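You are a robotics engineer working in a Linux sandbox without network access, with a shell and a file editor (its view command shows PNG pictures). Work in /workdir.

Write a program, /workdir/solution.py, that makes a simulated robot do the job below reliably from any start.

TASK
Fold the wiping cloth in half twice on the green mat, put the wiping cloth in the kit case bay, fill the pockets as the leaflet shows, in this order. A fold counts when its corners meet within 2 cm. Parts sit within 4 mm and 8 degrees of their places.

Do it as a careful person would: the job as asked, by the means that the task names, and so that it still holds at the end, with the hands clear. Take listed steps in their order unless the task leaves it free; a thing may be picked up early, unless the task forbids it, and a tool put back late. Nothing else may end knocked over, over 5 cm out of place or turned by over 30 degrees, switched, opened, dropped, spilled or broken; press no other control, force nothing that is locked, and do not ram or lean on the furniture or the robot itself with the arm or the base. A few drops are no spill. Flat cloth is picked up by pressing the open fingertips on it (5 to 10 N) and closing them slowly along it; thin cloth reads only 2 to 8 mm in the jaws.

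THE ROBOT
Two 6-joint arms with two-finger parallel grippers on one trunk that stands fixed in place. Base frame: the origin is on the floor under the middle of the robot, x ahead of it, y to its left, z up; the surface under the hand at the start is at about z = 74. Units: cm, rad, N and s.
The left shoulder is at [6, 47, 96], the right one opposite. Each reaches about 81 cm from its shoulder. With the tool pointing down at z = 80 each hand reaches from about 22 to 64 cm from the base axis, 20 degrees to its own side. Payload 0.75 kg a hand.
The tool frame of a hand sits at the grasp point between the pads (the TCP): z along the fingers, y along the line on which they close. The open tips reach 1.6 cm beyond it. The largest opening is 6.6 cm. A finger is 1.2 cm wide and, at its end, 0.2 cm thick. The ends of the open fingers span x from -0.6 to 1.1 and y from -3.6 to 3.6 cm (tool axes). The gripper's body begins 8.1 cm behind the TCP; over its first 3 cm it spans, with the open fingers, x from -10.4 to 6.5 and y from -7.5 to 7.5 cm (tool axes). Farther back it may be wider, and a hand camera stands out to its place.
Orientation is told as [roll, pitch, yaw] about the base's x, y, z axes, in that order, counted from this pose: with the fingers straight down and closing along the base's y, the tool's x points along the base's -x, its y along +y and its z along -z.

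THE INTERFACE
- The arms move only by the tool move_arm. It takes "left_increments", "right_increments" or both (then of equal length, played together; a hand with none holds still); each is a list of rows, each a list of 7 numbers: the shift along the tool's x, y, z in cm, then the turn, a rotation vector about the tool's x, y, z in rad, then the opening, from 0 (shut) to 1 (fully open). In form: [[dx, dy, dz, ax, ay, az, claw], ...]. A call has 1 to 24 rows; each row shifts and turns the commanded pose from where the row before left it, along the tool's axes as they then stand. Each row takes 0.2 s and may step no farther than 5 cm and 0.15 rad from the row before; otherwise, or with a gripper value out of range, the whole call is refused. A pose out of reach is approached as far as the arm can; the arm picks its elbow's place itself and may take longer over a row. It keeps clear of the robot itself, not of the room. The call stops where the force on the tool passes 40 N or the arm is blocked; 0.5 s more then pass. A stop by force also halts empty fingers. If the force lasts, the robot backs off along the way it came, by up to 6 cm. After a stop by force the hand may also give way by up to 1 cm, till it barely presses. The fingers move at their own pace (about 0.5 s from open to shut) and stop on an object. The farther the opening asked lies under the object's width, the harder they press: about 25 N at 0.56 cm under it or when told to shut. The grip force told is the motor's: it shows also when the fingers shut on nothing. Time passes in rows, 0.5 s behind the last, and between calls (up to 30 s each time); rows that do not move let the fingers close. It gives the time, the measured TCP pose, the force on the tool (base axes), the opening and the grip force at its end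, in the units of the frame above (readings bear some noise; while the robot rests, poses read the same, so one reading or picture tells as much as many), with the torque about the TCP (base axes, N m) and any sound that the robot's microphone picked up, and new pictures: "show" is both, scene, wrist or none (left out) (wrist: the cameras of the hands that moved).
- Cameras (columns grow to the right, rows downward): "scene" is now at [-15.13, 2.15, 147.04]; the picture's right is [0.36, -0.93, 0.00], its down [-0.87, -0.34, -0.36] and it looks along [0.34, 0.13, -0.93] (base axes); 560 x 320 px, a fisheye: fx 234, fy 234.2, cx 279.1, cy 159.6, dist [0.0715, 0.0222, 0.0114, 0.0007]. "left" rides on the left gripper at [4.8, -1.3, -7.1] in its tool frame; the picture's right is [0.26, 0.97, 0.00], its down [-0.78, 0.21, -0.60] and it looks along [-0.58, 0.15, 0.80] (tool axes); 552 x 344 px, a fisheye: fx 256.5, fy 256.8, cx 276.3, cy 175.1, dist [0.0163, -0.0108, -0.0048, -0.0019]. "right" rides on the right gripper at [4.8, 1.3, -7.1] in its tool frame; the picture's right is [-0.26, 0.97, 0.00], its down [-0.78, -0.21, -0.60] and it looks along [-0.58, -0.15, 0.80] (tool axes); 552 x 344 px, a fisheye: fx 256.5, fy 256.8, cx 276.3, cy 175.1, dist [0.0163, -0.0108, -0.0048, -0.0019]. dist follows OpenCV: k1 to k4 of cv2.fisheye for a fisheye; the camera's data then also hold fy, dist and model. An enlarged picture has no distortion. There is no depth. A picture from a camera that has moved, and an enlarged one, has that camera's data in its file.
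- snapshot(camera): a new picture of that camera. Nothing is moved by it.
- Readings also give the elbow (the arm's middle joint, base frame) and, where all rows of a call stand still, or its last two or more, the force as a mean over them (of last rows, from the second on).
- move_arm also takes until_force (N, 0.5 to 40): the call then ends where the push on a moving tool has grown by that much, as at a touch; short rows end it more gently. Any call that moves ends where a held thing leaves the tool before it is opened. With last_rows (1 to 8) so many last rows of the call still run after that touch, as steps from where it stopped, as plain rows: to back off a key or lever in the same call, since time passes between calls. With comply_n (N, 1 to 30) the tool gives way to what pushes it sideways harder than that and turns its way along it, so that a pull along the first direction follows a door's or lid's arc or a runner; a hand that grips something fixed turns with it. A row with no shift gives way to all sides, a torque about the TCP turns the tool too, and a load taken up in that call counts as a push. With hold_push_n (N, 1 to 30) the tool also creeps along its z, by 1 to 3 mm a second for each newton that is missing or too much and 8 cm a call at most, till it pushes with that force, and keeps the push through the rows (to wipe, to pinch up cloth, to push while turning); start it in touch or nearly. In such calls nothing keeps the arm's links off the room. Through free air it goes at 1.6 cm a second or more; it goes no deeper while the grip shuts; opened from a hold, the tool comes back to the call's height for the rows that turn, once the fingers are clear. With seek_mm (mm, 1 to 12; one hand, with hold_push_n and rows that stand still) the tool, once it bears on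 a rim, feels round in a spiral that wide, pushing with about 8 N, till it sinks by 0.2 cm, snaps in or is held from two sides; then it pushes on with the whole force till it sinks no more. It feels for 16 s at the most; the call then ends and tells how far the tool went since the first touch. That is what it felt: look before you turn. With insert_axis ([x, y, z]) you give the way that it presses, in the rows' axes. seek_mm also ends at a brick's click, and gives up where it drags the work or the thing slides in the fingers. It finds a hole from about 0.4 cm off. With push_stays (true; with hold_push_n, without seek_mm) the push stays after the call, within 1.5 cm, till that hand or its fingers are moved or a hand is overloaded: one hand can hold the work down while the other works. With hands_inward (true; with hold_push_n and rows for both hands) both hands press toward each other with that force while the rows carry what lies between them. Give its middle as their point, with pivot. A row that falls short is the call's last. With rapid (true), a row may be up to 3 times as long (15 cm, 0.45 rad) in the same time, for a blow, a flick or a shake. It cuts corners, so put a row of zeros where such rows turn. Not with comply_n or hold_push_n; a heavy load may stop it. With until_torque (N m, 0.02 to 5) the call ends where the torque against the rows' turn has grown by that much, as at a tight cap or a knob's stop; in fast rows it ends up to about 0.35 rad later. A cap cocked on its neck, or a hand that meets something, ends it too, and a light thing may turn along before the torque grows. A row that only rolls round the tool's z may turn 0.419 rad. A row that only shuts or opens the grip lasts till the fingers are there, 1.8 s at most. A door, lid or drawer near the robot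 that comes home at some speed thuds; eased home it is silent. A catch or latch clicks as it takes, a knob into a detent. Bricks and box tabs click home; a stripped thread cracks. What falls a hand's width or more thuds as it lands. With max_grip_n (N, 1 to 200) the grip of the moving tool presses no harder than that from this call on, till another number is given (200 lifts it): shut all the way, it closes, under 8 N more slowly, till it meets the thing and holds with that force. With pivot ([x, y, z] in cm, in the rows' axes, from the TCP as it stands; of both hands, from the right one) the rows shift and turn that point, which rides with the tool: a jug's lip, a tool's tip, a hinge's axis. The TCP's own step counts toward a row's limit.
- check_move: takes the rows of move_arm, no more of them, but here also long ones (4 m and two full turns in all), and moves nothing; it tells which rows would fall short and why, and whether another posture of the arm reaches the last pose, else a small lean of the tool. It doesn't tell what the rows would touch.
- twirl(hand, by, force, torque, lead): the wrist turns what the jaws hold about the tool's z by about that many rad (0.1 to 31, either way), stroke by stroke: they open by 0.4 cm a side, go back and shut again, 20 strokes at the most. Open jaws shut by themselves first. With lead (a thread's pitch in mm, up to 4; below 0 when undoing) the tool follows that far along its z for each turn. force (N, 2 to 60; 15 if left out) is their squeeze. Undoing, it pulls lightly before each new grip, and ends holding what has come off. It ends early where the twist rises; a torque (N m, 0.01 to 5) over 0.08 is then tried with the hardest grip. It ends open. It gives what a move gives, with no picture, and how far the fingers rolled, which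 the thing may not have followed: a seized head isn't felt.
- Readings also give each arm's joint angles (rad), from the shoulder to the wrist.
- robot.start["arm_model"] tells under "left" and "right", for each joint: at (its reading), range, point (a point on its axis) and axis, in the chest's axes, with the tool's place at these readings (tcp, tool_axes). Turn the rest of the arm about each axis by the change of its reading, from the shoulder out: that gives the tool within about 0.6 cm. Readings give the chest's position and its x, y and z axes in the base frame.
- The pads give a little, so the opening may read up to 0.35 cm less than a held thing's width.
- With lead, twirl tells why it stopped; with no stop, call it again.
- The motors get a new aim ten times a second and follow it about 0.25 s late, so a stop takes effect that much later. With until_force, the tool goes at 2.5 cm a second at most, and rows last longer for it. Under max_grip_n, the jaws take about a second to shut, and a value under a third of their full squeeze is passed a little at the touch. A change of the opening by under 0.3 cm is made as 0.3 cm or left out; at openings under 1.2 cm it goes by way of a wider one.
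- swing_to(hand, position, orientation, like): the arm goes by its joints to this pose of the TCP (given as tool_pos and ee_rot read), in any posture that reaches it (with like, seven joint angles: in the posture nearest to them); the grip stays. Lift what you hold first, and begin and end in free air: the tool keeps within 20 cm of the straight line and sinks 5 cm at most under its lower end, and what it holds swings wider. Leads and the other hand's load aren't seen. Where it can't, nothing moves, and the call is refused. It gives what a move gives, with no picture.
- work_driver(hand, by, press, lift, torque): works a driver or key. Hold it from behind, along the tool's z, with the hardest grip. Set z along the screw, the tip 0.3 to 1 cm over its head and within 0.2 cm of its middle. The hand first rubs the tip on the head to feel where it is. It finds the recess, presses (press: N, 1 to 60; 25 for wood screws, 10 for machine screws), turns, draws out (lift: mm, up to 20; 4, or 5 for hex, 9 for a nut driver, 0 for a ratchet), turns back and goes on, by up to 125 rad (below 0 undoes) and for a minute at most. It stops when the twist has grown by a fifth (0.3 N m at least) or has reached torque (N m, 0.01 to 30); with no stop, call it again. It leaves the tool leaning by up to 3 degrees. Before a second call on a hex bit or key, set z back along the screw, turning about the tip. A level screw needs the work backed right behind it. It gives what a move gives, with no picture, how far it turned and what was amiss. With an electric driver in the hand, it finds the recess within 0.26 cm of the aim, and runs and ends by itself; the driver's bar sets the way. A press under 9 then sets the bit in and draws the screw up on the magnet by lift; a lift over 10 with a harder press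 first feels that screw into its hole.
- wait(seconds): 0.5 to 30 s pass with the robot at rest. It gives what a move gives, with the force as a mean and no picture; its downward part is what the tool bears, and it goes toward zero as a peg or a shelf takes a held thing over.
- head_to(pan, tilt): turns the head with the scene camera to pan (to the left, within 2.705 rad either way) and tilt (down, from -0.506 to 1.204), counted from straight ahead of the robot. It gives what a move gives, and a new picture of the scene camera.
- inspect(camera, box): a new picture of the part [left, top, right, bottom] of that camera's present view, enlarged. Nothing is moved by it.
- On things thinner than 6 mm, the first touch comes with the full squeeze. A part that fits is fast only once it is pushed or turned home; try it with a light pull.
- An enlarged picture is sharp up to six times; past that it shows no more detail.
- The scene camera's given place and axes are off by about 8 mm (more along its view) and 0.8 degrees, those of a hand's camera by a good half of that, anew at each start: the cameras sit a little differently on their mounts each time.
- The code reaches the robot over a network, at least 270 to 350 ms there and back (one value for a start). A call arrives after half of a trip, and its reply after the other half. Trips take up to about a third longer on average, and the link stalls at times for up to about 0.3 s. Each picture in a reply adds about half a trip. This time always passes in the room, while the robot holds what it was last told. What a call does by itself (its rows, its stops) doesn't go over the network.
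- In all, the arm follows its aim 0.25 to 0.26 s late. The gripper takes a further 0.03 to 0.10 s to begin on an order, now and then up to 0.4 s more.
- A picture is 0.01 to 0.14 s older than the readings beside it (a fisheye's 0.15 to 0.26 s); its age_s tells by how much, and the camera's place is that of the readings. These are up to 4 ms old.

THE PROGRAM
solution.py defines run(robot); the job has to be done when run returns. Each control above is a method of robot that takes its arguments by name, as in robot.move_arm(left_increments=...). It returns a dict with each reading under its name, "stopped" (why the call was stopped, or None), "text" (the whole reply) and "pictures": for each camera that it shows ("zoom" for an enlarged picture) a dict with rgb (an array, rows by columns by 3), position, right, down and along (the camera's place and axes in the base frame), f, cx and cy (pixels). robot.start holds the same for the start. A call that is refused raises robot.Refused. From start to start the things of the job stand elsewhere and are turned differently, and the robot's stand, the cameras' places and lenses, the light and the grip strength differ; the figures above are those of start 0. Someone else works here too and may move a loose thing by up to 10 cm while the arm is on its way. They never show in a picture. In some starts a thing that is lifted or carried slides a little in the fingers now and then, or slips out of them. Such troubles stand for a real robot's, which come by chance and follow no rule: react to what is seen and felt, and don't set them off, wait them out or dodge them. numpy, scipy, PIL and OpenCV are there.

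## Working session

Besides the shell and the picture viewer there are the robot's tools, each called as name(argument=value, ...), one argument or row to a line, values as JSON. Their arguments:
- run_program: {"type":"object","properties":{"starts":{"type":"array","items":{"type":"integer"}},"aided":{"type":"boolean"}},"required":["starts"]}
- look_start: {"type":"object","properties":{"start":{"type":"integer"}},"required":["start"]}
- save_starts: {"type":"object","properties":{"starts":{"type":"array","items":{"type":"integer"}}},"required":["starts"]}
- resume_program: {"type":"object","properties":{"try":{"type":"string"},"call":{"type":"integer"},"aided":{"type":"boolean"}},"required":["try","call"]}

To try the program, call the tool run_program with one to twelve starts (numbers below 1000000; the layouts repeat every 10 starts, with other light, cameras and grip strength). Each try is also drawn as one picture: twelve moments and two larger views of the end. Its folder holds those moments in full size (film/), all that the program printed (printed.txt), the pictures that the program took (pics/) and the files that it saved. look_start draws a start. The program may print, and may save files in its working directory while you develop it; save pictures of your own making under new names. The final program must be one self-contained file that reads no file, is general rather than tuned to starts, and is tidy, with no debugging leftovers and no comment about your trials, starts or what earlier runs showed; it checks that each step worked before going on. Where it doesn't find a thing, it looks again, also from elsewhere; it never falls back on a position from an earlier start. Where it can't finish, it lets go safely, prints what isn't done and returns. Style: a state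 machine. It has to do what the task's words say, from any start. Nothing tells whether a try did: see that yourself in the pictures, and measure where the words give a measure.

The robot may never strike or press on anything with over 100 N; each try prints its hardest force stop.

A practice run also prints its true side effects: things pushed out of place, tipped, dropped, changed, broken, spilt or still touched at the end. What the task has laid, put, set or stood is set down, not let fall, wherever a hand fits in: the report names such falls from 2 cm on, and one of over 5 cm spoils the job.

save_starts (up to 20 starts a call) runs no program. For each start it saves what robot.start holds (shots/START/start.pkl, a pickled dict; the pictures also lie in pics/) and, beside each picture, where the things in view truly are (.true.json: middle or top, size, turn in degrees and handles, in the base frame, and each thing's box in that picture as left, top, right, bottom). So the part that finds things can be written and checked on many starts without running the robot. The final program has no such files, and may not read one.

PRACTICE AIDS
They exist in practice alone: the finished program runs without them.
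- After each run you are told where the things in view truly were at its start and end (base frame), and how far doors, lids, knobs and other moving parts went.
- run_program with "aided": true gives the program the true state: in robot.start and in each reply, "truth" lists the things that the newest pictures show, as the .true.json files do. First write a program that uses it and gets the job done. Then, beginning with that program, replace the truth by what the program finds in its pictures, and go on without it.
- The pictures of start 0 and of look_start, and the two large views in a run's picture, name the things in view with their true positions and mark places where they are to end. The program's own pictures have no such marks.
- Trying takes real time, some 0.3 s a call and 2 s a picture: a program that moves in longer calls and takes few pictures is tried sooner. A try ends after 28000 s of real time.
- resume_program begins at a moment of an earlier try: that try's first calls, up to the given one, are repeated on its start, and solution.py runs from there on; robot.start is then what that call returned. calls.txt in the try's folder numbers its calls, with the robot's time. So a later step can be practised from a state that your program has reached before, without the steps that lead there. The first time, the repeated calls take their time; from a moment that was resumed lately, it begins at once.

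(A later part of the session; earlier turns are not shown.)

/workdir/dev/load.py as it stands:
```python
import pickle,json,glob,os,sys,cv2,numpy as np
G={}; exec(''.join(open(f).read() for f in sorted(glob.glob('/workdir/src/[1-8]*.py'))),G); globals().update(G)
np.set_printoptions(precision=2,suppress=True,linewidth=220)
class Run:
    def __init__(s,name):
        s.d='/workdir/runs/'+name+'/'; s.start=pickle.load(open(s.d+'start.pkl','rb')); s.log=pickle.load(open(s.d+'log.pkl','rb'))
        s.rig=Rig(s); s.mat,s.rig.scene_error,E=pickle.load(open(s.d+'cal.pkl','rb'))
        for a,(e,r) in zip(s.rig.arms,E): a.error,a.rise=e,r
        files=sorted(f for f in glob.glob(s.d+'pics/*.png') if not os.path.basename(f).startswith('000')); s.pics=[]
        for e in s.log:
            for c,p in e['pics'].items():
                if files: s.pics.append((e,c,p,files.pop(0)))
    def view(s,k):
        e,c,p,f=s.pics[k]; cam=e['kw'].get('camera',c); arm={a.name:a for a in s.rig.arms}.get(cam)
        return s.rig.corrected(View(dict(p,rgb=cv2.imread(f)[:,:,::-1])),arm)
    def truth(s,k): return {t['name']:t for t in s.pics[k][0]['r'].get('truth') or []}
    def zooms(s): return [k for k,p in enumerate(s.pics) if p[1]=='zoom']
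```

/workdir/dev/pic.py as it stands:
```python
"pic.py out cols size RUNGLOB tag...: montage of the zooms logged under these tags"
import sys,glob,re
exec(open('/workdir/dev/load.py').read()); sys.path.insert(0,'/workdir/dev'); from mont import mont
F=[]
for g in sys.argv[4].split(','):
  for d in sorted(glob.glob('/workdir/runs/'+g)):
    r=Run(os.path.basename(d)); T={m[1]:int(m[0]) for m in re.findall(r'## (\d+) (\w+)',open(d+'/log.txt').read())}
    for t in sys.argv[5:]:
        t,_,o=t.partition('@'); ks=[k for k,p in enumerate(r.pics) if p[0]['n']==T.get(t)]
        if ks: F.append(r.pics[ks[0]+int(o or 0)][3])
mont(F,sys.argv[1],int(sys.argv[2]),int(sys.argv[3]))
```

View /workdir/view/a.png

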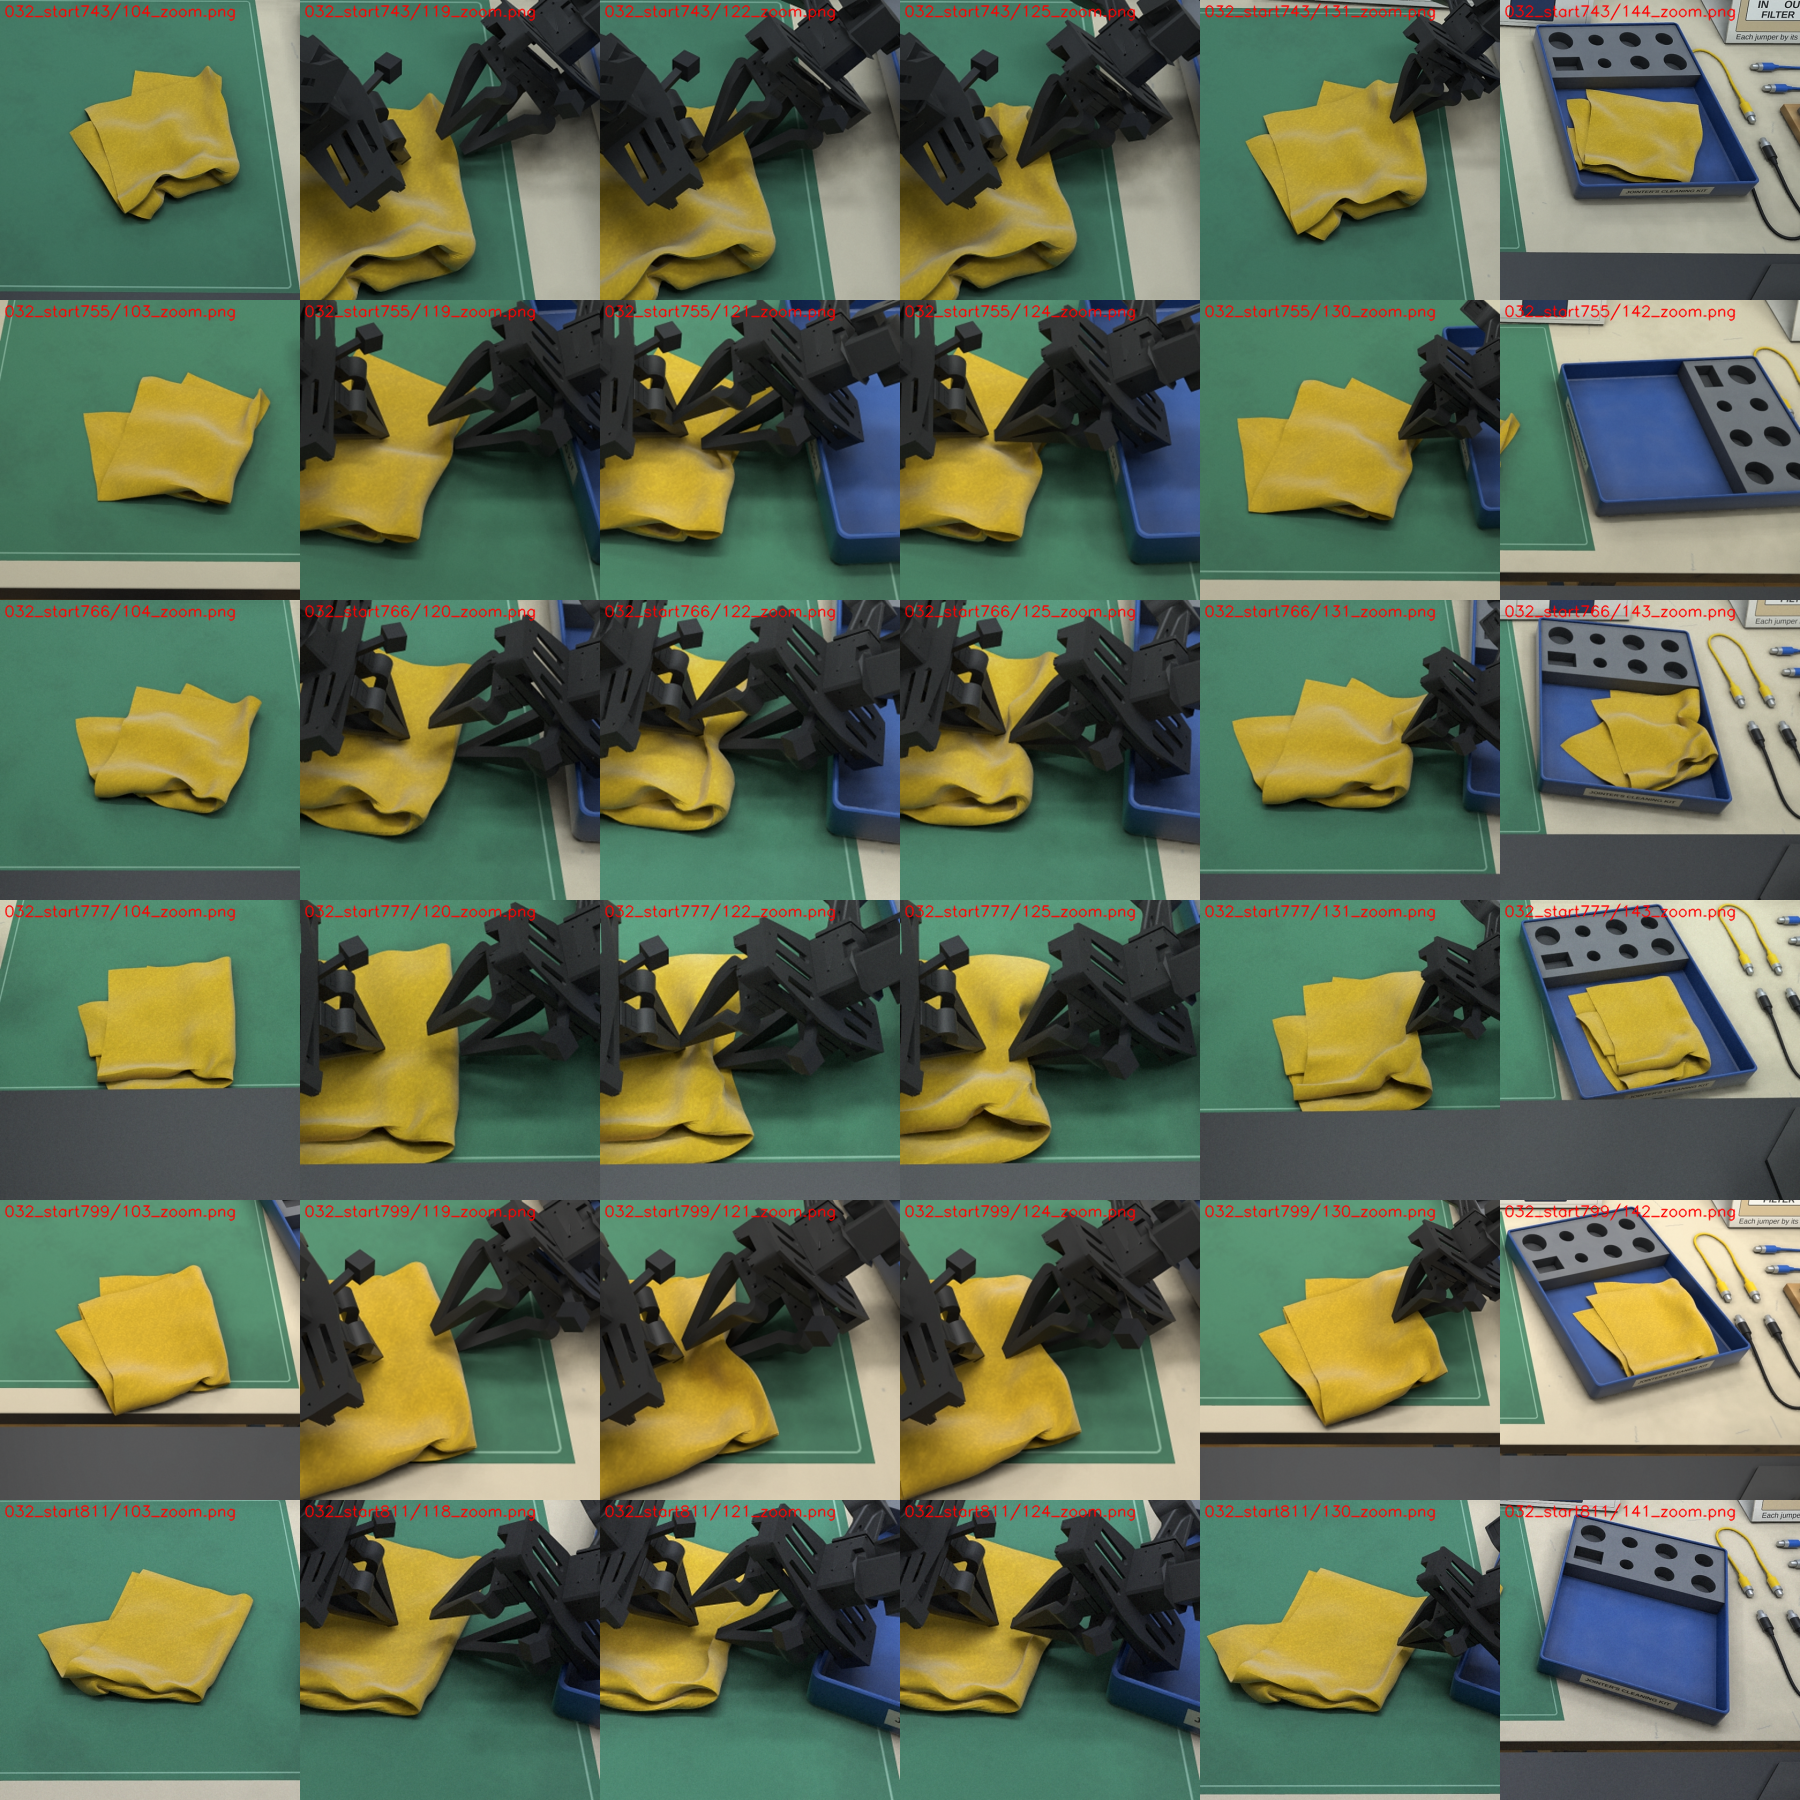

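```bash
cd /workdir && sed -n '/^def fold_by_hanging/,$p' dev/old_cloth_031.py; sed -n '/^def first/,/^def run/p' runs/031_*$(ls runs | grep 031_ | head -1 | sed 's/.*start//')/solution.py | head -60; cat dev/st.py dev/spy.py
```

```text
def fold_by_hanging(rig, cloth, goal):
    """Lifts the cloth by the middle of its sides, so that its halves hang together, and lays it down so."""
    ahead = cloth.axis(AHEAD)
    corners = np.array([cloth.corner(ahead * a + left_of(ahead) * b) for a, b in ((1, 1), (1, -1), (-1, -1), (-1, 1))])
    centre, diagonals = corners.mean(0), unit(corners[:2] - corners[2:])
    ahead, half = unit(diagonals.sum(0)), norm(corners - corners.mean(0)).mean() / np.sqrt(2)
    offsets = {arm: left_of(ahead) * arm.side * (half - OPT['inset1']) for arm in rig.arms}
    turns = {arm: across(arm, [at(centre + offsets[arm], TABLE)], ahead) for arm in rig.arms}
    pinch(rig, {arm: [(tipped(at(centre + offsets[arm], TABLE + 0.15), turns[arm]), gap) for gap in closing_gaps(OPT['op1'])]
                for arm in rig.arms}, 6)

    def go(*stations, **options):
        rig.move({arm: [arm.reaching(at(point + rz(-heading(ahead) * turned) @ offsets[arm] * 0.99, TABLE + height),
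                                     tilt(AHEAD, lean) @ rz(-heading(ahead) * turned) @ turns[arm])
                        for point, height, turned, lean in stations] for arm in rig.arms}, **options)

    go((centre, 7, 0, 0), step=1.5, still=1)
    state(rig, 'LIFT')
    if min(arm.gap for arm in rig.arms) < 0.1:
        return False
    drop = half - 1.7
    end = goal - AHEAD * (half / 2 - 1.85)
    begin = end + AHEAD * (drop + 3)
    go((centre, drop + 4, 0, 0), step=2)
    go(*[(centre + (begin - centre) * t, drop + 4, t, 0) for t in (0.25, 0.5, 0.75, 1)], step=2, still=3)
    go((begin, drop + 0.9, 1, 0), (end + AHEAD * (drop - 2), drop - 2.4, 1, 0.08), (end + AHEAD * drop / 2, drop / 2, 1, 0.28),
       (end + AHEAD * 2, 2.6, 1, 0.4), (end, 1.1, 1, 0.4), step=1.2, still=1)
    let_go(rig, {arm: -AHEAD for arm in rig.arms}, (1.5, 2.6, 2.6))
    go((end - AHEAD * 3.2, 2.6, 1, 0.4), (end - AHEAD * 4.2, 10, 1, 0.4), step=1.2)
    withdraw(rig, rig.arms)
    return True


def fold_over(rig, cloth, nearest):
    """Takes the far end of the strip, whose open side is on the right, and lays it on the near end."""
    ahead = cloth.axis(AHEAD)
    left = left_of(ahead)
    far, spine = cloth.corner(ahead - left), cloth.corner(ahead + left)
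    insets = {rig.right: OPT['inset'], rig.left: (spine - far) @ left - OPT['spine']}
    edges = {arm: cloth.edge(far + left * inset, ahead) for arm, inset in insets.items()}
    turns = {arm: across(arm, [at(edge - ahead * 0.5, TABLE)], ahead, OPT['side'], OPT['facing']) for arm, edge in edges.items()}
    rig.move({arm: [arm.upright([36, 30 * arm.side, 98], 0.3 * arm.side * -OPT['facing'])] for arm in edges})
    rig.move({arm: [arm.reaching(at(edge - ahead * 6 + left * arm.side * 4, 88), turns[arm])] for arm, edge in edges.items()}, opening=OPT['op2'])
    pinch(rig, {arm: edge_pinch_plan(edge, -ahead, turns[arm], OPT['op2'], OPT['thick2'], 0.08, last=OPT['last']) for arm, edge in edges.items()}, OPT['force2'])
    holds = {arm: at(arm.tip + left * arm.side * 0.2, 0) for arm in edges}
    note('depth', [round((edges[a] - holds[a]) @ ahead, 1) for a in edges])
    rig.move({arm: [raised(arm.pose, 5)] for arm in edges}, step=1.5, still=1)
    state(rig, 'LIFT', edges); look(rig, 'lift2', far + left * 8, 24)
    if min(arm.gap for arm in edges) < 0.1:
        return False
    # the holds as (along, across) from the far open corner, and where they are to end, from the near one
    ends = {arm: (OPT['hem'], (hold - far) @ left) for arm, hold in holds.items()}
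    near, radius = at([nearest, far[1] - ahead[1] * 16], 0), 16.1 - OPT['hem']

    def go(near, ahead, *stations, **options):
        left = left_of(ahead)
        rig.move({arm: [arm.reaching(at(near + ahead * (along + back) + left * aside, TABLE + height),
                                     tilt(ahead, lean) @ across(arm, [at(near + ahead * along + left * aside, TABLE)], ahead, OPT['side'], OPT['facing']))
                        for back, height, lean in stations] for arm, (along, aside) in ends.items()}, **options)

    lead = OPT['lead']
    go(near, AHEAD, (radius + 6, 9, 0), (radius + 3, radius - 0.3, 0), step=1.5, still=1)
    look(rig, 'top2', near + AHEAD * 10 + LEFT * 8, 32)
    go(near, AHEAD, (radius - 1, radius - 1, lead * 0.3), (radius - 4, radius - 3, lead * 0.5), step=1.5, still=1)
    seen = Cloth(rig, near + AHEAD * 6 + LEFT * 8, 30); tell(rig, 'up2')
    corner, other = seen.corner(-AHEAD - LEFT), seen.corner(-AHEAD + LEFT)
    ahead = -left_of(unit(other - corner)); ahead = rz(OPT['bias']) @ ahead
    note('shift', corner - near, 'yaw', round(heading(ahead), 2))
    near = corner + left_of(ahead) * OPT['dy']
    go(near, ahead, (4, 6.2, lead * 0.8), (1.2, 3.7, lead), step=1.5, still=1)
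    go(near, ahead, (0.3, 2.6, lead), step=0.7, still=1)
    go(near, ahead, (0, 1.7, lead), step=0.5, still=1)
    look(rig, 'laid2', near + AHEAD * 8 + LEFT * 8, 28); note('tip', rig.right.tip - near)
    let_go(rig, {arm: ahead * OPT['back'] for arm in holds}, (1.5, 2.4, 2.4))
    go(near, ahead, (-1.5, 5, lead), (-2.2, 11.5, lead * 0.7), step=1.2)
    withdraw(rig, holds)
    return True


def smooth(rig, cloth):
    """Strokes the upper half flat: one fingertip toward the open corner, then the other along the hem."""
    ahead = cloth.axis(AHEAD)
    left = left_of(ahead)
    corner = cloth.edge(cloth.centre, -ahead) + cloth.edge(cloth.centre, -left) - cloth.centre
    turns = {arm: across(arm, [at(cloth.centre, TABLE)], AHEAD, 0.76) for arm in rig.arms}

    def spot(arm, along, aside):
        return tipped(at(corner + ahead * along + left * aside, TABLE + 0.8), turns[arm])

    def stroke(arm, begin, end):
        count = int(norm(np.subtract(end, begin)) / 0.7) + 2
        return [(spot(arm, *point), 0.0) for point in [*np.linspace(begin, end, count), end]]

    force = OPT['iron']
    pin, begin, end = OPT['strokes']
    rig.move({arm: [arm.upright([36, 30 * arm.side, 98], -0.3 * arm.side)] for arm in rig.arms})
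    rig.move({rig.left: [raised(spot(rig.left, pin[0], pin[1] + 4), 12)], rig.right: [raised(spot(rig.right, begin[0], begin[1] - 4), 12)]}, opening=0)
    press_on(rig, {rig.left: spot(rig.left, *pin), rig.right: spot(rig.right, *begin)}, 0.0, force)
    look(rig, 'iron0', cloth.centre, 28)
    rig.follow({rig.left: stroke(rig.left, pin, pin), rig.right: stroke(rig.right, begin, end)}, hold_push_n=force)
    look(rig, 'iron1', cloth.centre, 28)
    rig.move({rig.left: [raised(rig.left.pose, 8)]}, step=2)
    press_on(rig, {rig.left: spot(rig.left, 2.2, 7)}, 0.0, force)
    rig.follow({rig.left: stroke(rig.left, (2.2, 7), (2.2, 16.5))}, hold_push_n=force)
    look(rig, 'iron2', cloth.centre, 28)
    rig.move({arm: [raised(arm.pose, 9)] for arm in rig.arms}, step=2)
    withdraw(rig, rig.arms)


def twist(rig, centre, goal, angle):
    """Turns and shifts the folded cloth under the right hand's open fingertips."""
    arm = rig.right
    steps = np.linspace(0, 1, int(max(abs(angle) / 0.1, norm((goal - centre)[:2]))) + 3)
    plan = []
    for t in [*steps, 1]:
        tip = at(centre + (goal - centre) * t, TABLE + 0.7)
        R = rz(arm.bearing(goal) + angle * (t - 0.6)) @ TOOL_DOWN
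        out = unit(at(R[:, 0], 0)) * np.sign(R[:, 0] @ (tip - arm.shoulder))
        plan.append((tipped(tip, tilt(out, arm.lean_for([tip], R, out)) @ R), FULL_GAP))
    press_on(rig, {arm: plan[0][0]}, FULL_GAP, 5)
    rig.follow({arm: plan}, hold_push_n=5)
    rig.move({arm: [raised(arm.pose, 10)]}, step=2)
    withdraw(rig, [arm])


def draw_into_bay(rig, cloth, bay, entry, half):
    """Takes the folded cloth by its spine and draws it over the case's rim, so that it never hangs."""
    arm = rig.right
    out = cloth.axis(entry)
    edge = cloth.edge(cloth.centre, out)
    op = OPT['op3']
    R = rz(heading(left_of(out))) @ TOOL_DOWN
    rig.move({arm: [arm.reaching(at(edge, 88), R)]}, opening=op)
    Q = tilt(left_of(out), arm.lean_for([at(edge - out * 4, TABLE)], R, left_of(out))) @ R
    pinch(rig, {arm: edge_pinch_plan(edge, -out, Q, op, OPT['thick3'], 0.15, last=OPT['last3'])}, 7)
    hold = at(arm.tip, 0)
    depth = (edge - hold) @ out
    note('depth', depth)
    line = at(bay, 0)
    rim, end = line - entry * half, line + entry * (min(half - 1.4, 9.0) - depth)
    angle = wrap(heading(entry) - heading(out))

    def pose(point, height, turned=1, lead=OPT['lead3']):
        return arm.reaching(at(point, TABLE + height), rz(angle * turned) @ tilt(out, -lead) @ R)

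    high = OPT['high3']
    rig.move({arm: [pose(hold + out * 1.5, 5, 0, 0.3)]}, step=1, still=1)
    state(rig, 'LIFT', [arm]); look(rig, 'lift3', hold - out * 4, 30)
    lead = min(OPT['lead3'], 0.35)
    rig.move({arm: [pose(rim - entry * 4, high)]}, step=1.2, still=1)
    rig.settle({arm: pose(rim - entry * 4, high)}, 0.5)
    rig.move({arm: [pose(rim + entry * 2, high), pose(rim + entry * 7, high - 1)]}, step=1.2, still=1); look(rig, 'half3', rim, 36)
    rig.move({arm: [pose(end - entry * 3, 4.3, 1, lead), pose(end, 3.0, 1, lead)]}, step=1.2, still=1); look(rig, 'in3', bay, 36)
    rig.move({arm: [pose(end, 1.6, 1, lead)]}, step=1, still=1)
    let_go(rig, {arm: entry}, (1.8, 2.8, 2.8))
    rig.move({arm: [pose(end + entry * 1.8, 6, 1, lead), pose(end + entry * 1.8, 14, 1, lead)]}, step=1.2)
    rig.move({arm: [arm.upright([25, -55, 102], 0)]})
def first(rig,mat,Y):
    park(rig); c=Cloth(rig,mat,54); tell(rig,'start'); note('seen',c.centre,c.length,c.width,c.area)
    goal=np.array([42.,Y,0])
    if not fold_by_hanging(rig,c,goal): return
    c=Cloth(rig,goal,44); C=tell(rig,'fold1'); note('MISS1',(C[3]-C[0])[:2].round(1),(C[2]-C[1])[:2].round(1))
    y=c.axis(LEFT); goal=np.array([38.7,.3,0])
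    slide(rig,{a:c.centre+y*a.side*11 for a in rig.arms},c.centre,goal,-heading(y)-.17,.3)
    c=Cloth(rig,goal,44); C=tell(rig,'turned'); note('MISS1',(C[3]-C[0])[:2].round(1),(C[2]-C[1])[:2].round(1),'seen',c.corner(AHEAD-LEFT)[:2],c.corner(-AHEAD-LEFT)[:2],heading(c.axis(AHEAD)).round(2))
    return c
def second(rig,c,mat):
    p=c.centre-AHEAD*3
    if not fold_over(rig,c,OPT['nearest']): return
    c=Cloth(rig,p,32,.4); C=tell(rig,'fold2'); note('MISS2',rel(C),spread(C)); return c
def third(rig,c):
    B,to,half=true_bay(); goal=at(B-to*(half+15),0); goal[0]=min(goal[0],47)
    twist(rig,c.centre,goal,wrap(heading(to)-heading(c.axis(OPT['face']))))
    c=Cloth(rig,goal,32,.4); C=tell(rig,'twisted'); note('MISST',rel(C,heading(-to)),spread(C),wrap(heading(to)-heading(c.axis(to))).round(2))
    draw_into_bay(rig,c,B,to,half); C=look(rig,'bay',B,36); note('MISS3',rel(C,heading(-to)),spread(C),TRUTH['wiping cloth']['lies_open'],'case',(true_bay()[0]-B).round(1))
def main(robot):
    rig=Rig(robot); mat=survey(rig); v=NO//10%100%12; Y=[7,2,2,3,3,2,3,4.5,2,2][NO%10]
    op=[4.4,5.2][v%2]; F=dict(op2=op,hem=op-.6,thick2=[.08,.2][v//2%2],force2=[7,12,12][v//4])
    I=dict(iron=[2,4][v//2%2^v%2],strokes=[((12,10),(6.5,5.3),(2.2,1.6)),((13,6),(7,2.5),(2.2,1.6))][v//4%2])
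    T=[dict(op3=4.5,thick3=.5),dict(op3=3.7,thick3=.4),dict(op3=4.5,thick3=.25)][v%3]
    var=dict(F,**I,**T); OPT.update(var,face=AHEAD,high3=6.8,lead3=.65,nearest=33.5,op1=4.8); note('VAR',var)
    c=first(rig,mat,Y); c=c and second(rig,c,mat)
    if c:
        smooth(rig,c); c=Cloth(rig,c.centre,32,.4); C=tell(rig,'ironed'); note('MISSP',rel(C,heading(c.axis(AHEAD))),spread(C))
        third(rig,c)
"st.py RUNGLOB tags...: corners relative to the mean of corners 1 and 2, per stage"
import sys,glob,re,numpy as np
np.set_printoptions(precision=1,suppress=True,linewidth=250)
for g in sys.argv[1].split(','):
  for d in sorted(glob.glob('/workdir/runs/'+g)):
    print('==',d.split('/')[-1])
    for m in re.finditer(r'## (\d+) (\w+) (\[\[.*?\]\])',open(d+'/log.txt').read()):
        if m[2] in sys.argv[2:]:
            C=np.array(eval(m[3])); o=np.r_[C[1:3,:2].mean(0),74]; print('  %-8s'%m[2],o[:2],(C-o).round(1).tolist())


import os, pickle, time, traceback
np.set_printoptions(precision=2, suppress=True, linewidth=220)
_out = []
def note(*a):
    if not _out: _out.append(open('log.txt', 'w', buffering=1))
    print(*a, file=_out[0])
TRUTH = {}
NO = int(os.getcwd().split('start')[-1].split('_')[0]) if 'start' in os.getcwd() else 0
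class Spy:
    def __init__(s, robot):
        s._r = robot; s.start = robot.start; s.Refused = robot.Refused; s.log = []; s._upd(robot.start); s.t0 = time.time()
        pickle.dump(robot.start, open('start.pkl', 'wb'))
    def _upd(s, r):
        for t in r.get('truth') or []: TRUTH[t['name']] = t
    def __getattr__(s, name):
        def f(**kw):
            t = time.time(); r = getattr(s._r, name)(**kw); s._upd(r)
            s.log.append(dict(n=len(s.log) + 1, name=name, kw=kw, wall=time.time() - t, r={k: v for k, v in r.items() if k != 'pictures'},
                              pics={c: {a: b for a, b in p.items() if a != 'rgb'} for c, p in (r.get('pictures') or {}).items()}))
            if r.get('stopped') or 'out of reach' in r['text']:
                note('   !!', len(s.log), name, r.get('stopped'), [l for l in r['text'].split('\n') if 'out of reach' in l])
            return r
        return f
    def save(s): pickle.dump(s.log, open('log.pkl', 'wb'))
def state(rig, tag, arms=None):
    for a in arms or rig.arms:
        P = a.pose
        note(len(rig.robot.log), tag, a.name[0], P.p, 'tilt', np.degrees(P.R[:2, 2]).round(1), 'F', a.force, 'Tx %.2f' % (P.R.T @ a.torque)[0], 'gap', a.gap, a.squeeze)
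def run(robot):
    spy = Spy(robot)
    try: main(spy)
    except Exception: note(traceback.format_exc()); print(traceback.format_exc()[-600:])
    finally: spy.save(); note('wall', time.time() - spy.t0)
```

```bash
cd /workdir && cat > /tmp/sh.py <<'E'
import sys,glob,re,json,numpy as np
for d in sorted(glob.glob('runs/'+sys.argv[1])):
    L=open(d+'/log.txt').read().split('\n'); out=[]
    var=[l for l in L if l.startswith('VAR')]
    print(d[5:],re.findall(r"'(op3|thick3|lean3|force3)': ([\d.]+)",var[0]) if var else '')
    for l in L:
        m=re.match(r'## \d+ (\S+) (\[\[.*\]\])',l)
        if m and m.group(1) in sys.argv[2:]:
            C=np.array(json.loads(m.group(2))); out.append('%s %s'%(m.group(1),' '.join('(%.1f %.1f %.1f)'%tuple(C[i]-C[1]) for i in (2,3,0))))
    for o in out: print('    ',o)
E
grep -h '^##' runs/031_*/log.txt | awk '{print $3}' | sort | uniq -c; python3 /tmp/sh.py '031_*' twisted pinched3 shut3 lift3 half3 in3 bay | head -90
```

```text
     12 bay
     12 fold1
     12 fold2
     12 half3
     12 in3
     12 iron0
     12 iron1
     12 iron2
     12 ironed
     12 laid2
     12 lift2
     12 lift3
     12 start
     12 top2
     12 turned
     12 twisted
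     12 up2
031_start600 [('op3', '4.5'), ('thick3', '0.5')]
     twisted (0.0 1.3 0.0) (1.4 0.6 1.7) (1.4 -0.2 1.0)
     lift3 (0.0 1.3 0.0) (1.4 0.6 1.7) (1.4 -0.3 1.0)
     half3 (0.1 1.1 0.0) (1.2 1.0 1.8) (1.1 -1.0 1.5)
     in3 (-0.3 0.0 0.2) (1.2 -1.0 2.0) (0.5 -2.6 1.0)
     bay (-0.3 0.0 0.2) (1.1 -1.1 2.0) (0.4 -2.3 1.1)
031_start611 [('op3', '3.7'), ('thick3', '0.4')]
     twisted (0.5 0.5 0.0) (0.0 1.1 0.4) (0.3 0.5 1.3)
     lift3 (0.4 0.6 0.0) (-0.1 1.1 0.4) (-1.6 -1.3 1.5)
     half3 (0.3 0.6 0.0) (-0.3 1.0 0.1) (-1.8 -0.8 3.1)
     in3 (0.2 0.3 0.1) (-0.4 0.7 0.3) (-1.9 -2.9 2.0)
     bay (0.2 0.3 0.1) (-0.4 0.7 0.3) (-1.9 -2.9 2.0)
031_start622 [('op3', '4.5'), ('thick3', '0.25')]
     twisted (-0.1 1.1 0.0) (-0.3 1.2 0.4) (-0.6 -0.5 0.5)
     lift3 (-0.2 1.2 0.0) (-0.4 0.9 0.4) (-0.5 -1.1 0.5)
     half3 (0.1 1.2 0.0) (-0.1 0.0 0.4) (-2.1 -4.1 2.5)
     in3 (0.2 1.5 0.1) (0.2 0.0 0.4) (-1.8 -5.3 0.1)
     bay (0.3 1.5 0.1) (0.2 0.1 0.4) (-1.9 -5.2 0.1)
031_start633 [('op3', '4.5'), ('thick3', '0.5')]
     twisted (-0.1 1.0 0.0) (0.6 2.5 0.2) (2.2 2.4 1.2)
     lift3 (0.0 1.0 0.0) (1.1 2.4 0.2) (1.3 0.4 1.7)
     half3 (-0.1 1.1 0.0) (1.1 2.4 0.1) (1.1 0.6 2.0)
     in3 (0.0 1.1 0.0) (1.2 2.2 0.5) (1.1 -0.5 1.8)
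     bay (0.1 1.2 0.0) (1.3 2.3 0.5) (1.1 -0.3 1.7)
031_start645 [('op3', '3.7'), ('thick3', '0.4')]
     twisted (-0.1 0.5 0.1) (0.6 0.4 2.0) (1.5 0.1 2.3)
     lift3 (-0.1 0.5 0.1) (0.7 -0.2 2.1) (0.8 -0.9 2.0)
     half3 (0.0 0.4 0.0) (0.6 0.2 1.5) (0.2 -0.4 1.7)
     in3 (-0.1 0.0 0.2) (0.9 -1.4 2.1) (0.3 -2.4 2.1)
     bay (-0.1 0.0 0.2) (0.8 -1.4 2.1) (0.2 -2.3 2.1)
031_start656 [('op3', '4.5'), ('thick3', '0.25')]
     twisted (0.2 1.0 0.2) (0.9 1.7 0.4) (1.3 0.7 1.9)
     lift3 (0.1 0.9 0.2) (0.7 1.8 0.4) (0.5 -0.5 2.0)
     half3 (0.0 0.3 0.0) (0.6 1.0 0.1) (-0.8 -0.2 2.7)
     in3 (0.0 0.2 0.2) (0.5 0.7 0.4) (-0.9 -2.5 1.9)
     bay (-0.1 0.1 0.2) (0.4 0.6 0.4) (-1.1 -2.5 1.9)
031_start667 [('op3', '4.5'), ('thick3', '0.5')]
     twisted (-0.2 0.9 0.1) (-0.7 0.3 1.5) (5.2 -12.0 0.8)
     lift3 (-0.1 0.9 0.1) (-0.2 0.3 1.6) (2.5 -11.3 2.2)
     half3 (0.0 0.6 0.0) (-0.1 0.6 1.1) (-1.7 -0.8 0.6)
     in3 (0.0 0.4 0.2) (0.2 -0.3 1.6) (-1.6 -1.3 0.4)
     bay (0.0 0.4 0.2) (0.2 -0.3 1.6) (-1.7 -1.2 0.4)
031_start678 [('op3', '3.7'), ('thick3', '0.4')]
     twisted (0.2 1.1 0.0) (-0.1 2.0 0.3) (0.5 -0.1 2.0)
     lift3 (0.3 1.1 0.0) (-0.1 1.9 0.3) (0.5 -0.1 2.0)
     half3 (0.0 0.5 0.0) (-0.6 0.9 0.0) (0.0 1.2 1.7)
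     in3 (-0.1 0.3 0.2) (-0.8 0.6 0.4) (-0.4 -1.1 2.0)
     bay (-0.1 0.3 0.2) (-0.7 0.7 0.3) (-0.4 -0.9 2.0)
031_start689 [('op3', '4.5'), ('thick3', '0.25')]
     twisted (0.1 0.7 0.1) (-0.1 0.4 1.5) (-0.6 0.2 1.6)
     lift3 (0.0 0.6 0.0) (-0.1 0.1 1.6) (-0.5 -0.2 1.6)
     half3 (0.0 0.5 0.0) (0.0 0.3 1.0) (-0.7 -0.6 1.1)
     in3 (0.0 0.1 0.1) (0.5 -0.8 1.6) (-0.1 -1.7 1.5)
     bay (0.0 0.1 0.1) (0.5 -0.8 1.6) (-0.2 -1.7 1.5)
031_start690 [('op3', '4.5'), ('thick3', '0.5')]
     twisted (-0.1 0.9 0.1) (-0.4 0.2 0.5) (-0.1 -0.6 1.6)
     lift3 (-0.1 0.9 0.1) (-0.5 -0.5 0.5) (0.0 -2.1 1.6)
     half3 (-0.1 0.7 0.0) (-0.9 -1.4 0.7) (-1.1 -2.1 2.8)
     in3 (-0.3 0.1 0.2) (-0.9 -2.1 0.5) (-1.0 -4.0 1.5)
     bay (-0.2 0.1 0.2) (-0.8 -2.1 0.5) (-0.9 -4.0 1.5)
031_start701 [('op3', '3.7'), ('thick3', '0.4')]
     twisted (0.4 0.7 0.2) (4.1 1.2 0.6) (2.6 1.7 1.0)
     lift3 (0.4 0.6 0.2) (4.2 1.0 0.6) (1.7 0.7 1.9)
     half3 (0.4 0.6 0.0) (4.5 1.4 0.4) (1.6 1.0 0.6)
     in3 (0.2 0.4 0.1) (3.5 0.9 1.4) (0.2 -1.1 3.0)
     bay (0.2 0.5 0.1) (3.5 1.0 1.4) (0.1 -1.0 3.0)
031_start713 [('op3', '4.5'), ('thick3', '0.25')]
     twisted (-0.1 1.2 0.0) (-0.2 2.6 0.0) (0.9 0.9 1.9)
     lift3 (0.0 1.2 0.0) (0.0 2.5 0.1) (0.2 -1.0 2.0)
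     half3 (-0.2 1.2 0.0) (-0.4 2.1 0.0) (-0.9 -0.5 2.2)
     in3 (0.0 1.1 0.0) (-0.4 1.9 0.2) (-1.3 -2.6 1.7)
     bay (0.0 1.1 0.0) (-0.4 1.9 0.1) (-1.6 -2.3 1.6)
```

```bash
cd /workdir && python3 dev/pic.py view/a.png 5 380 '031_*622,031_*611,031_*690,031_*656,031_*600' twisted lift3 half3 in3 bay
```

```text
(no output)
```

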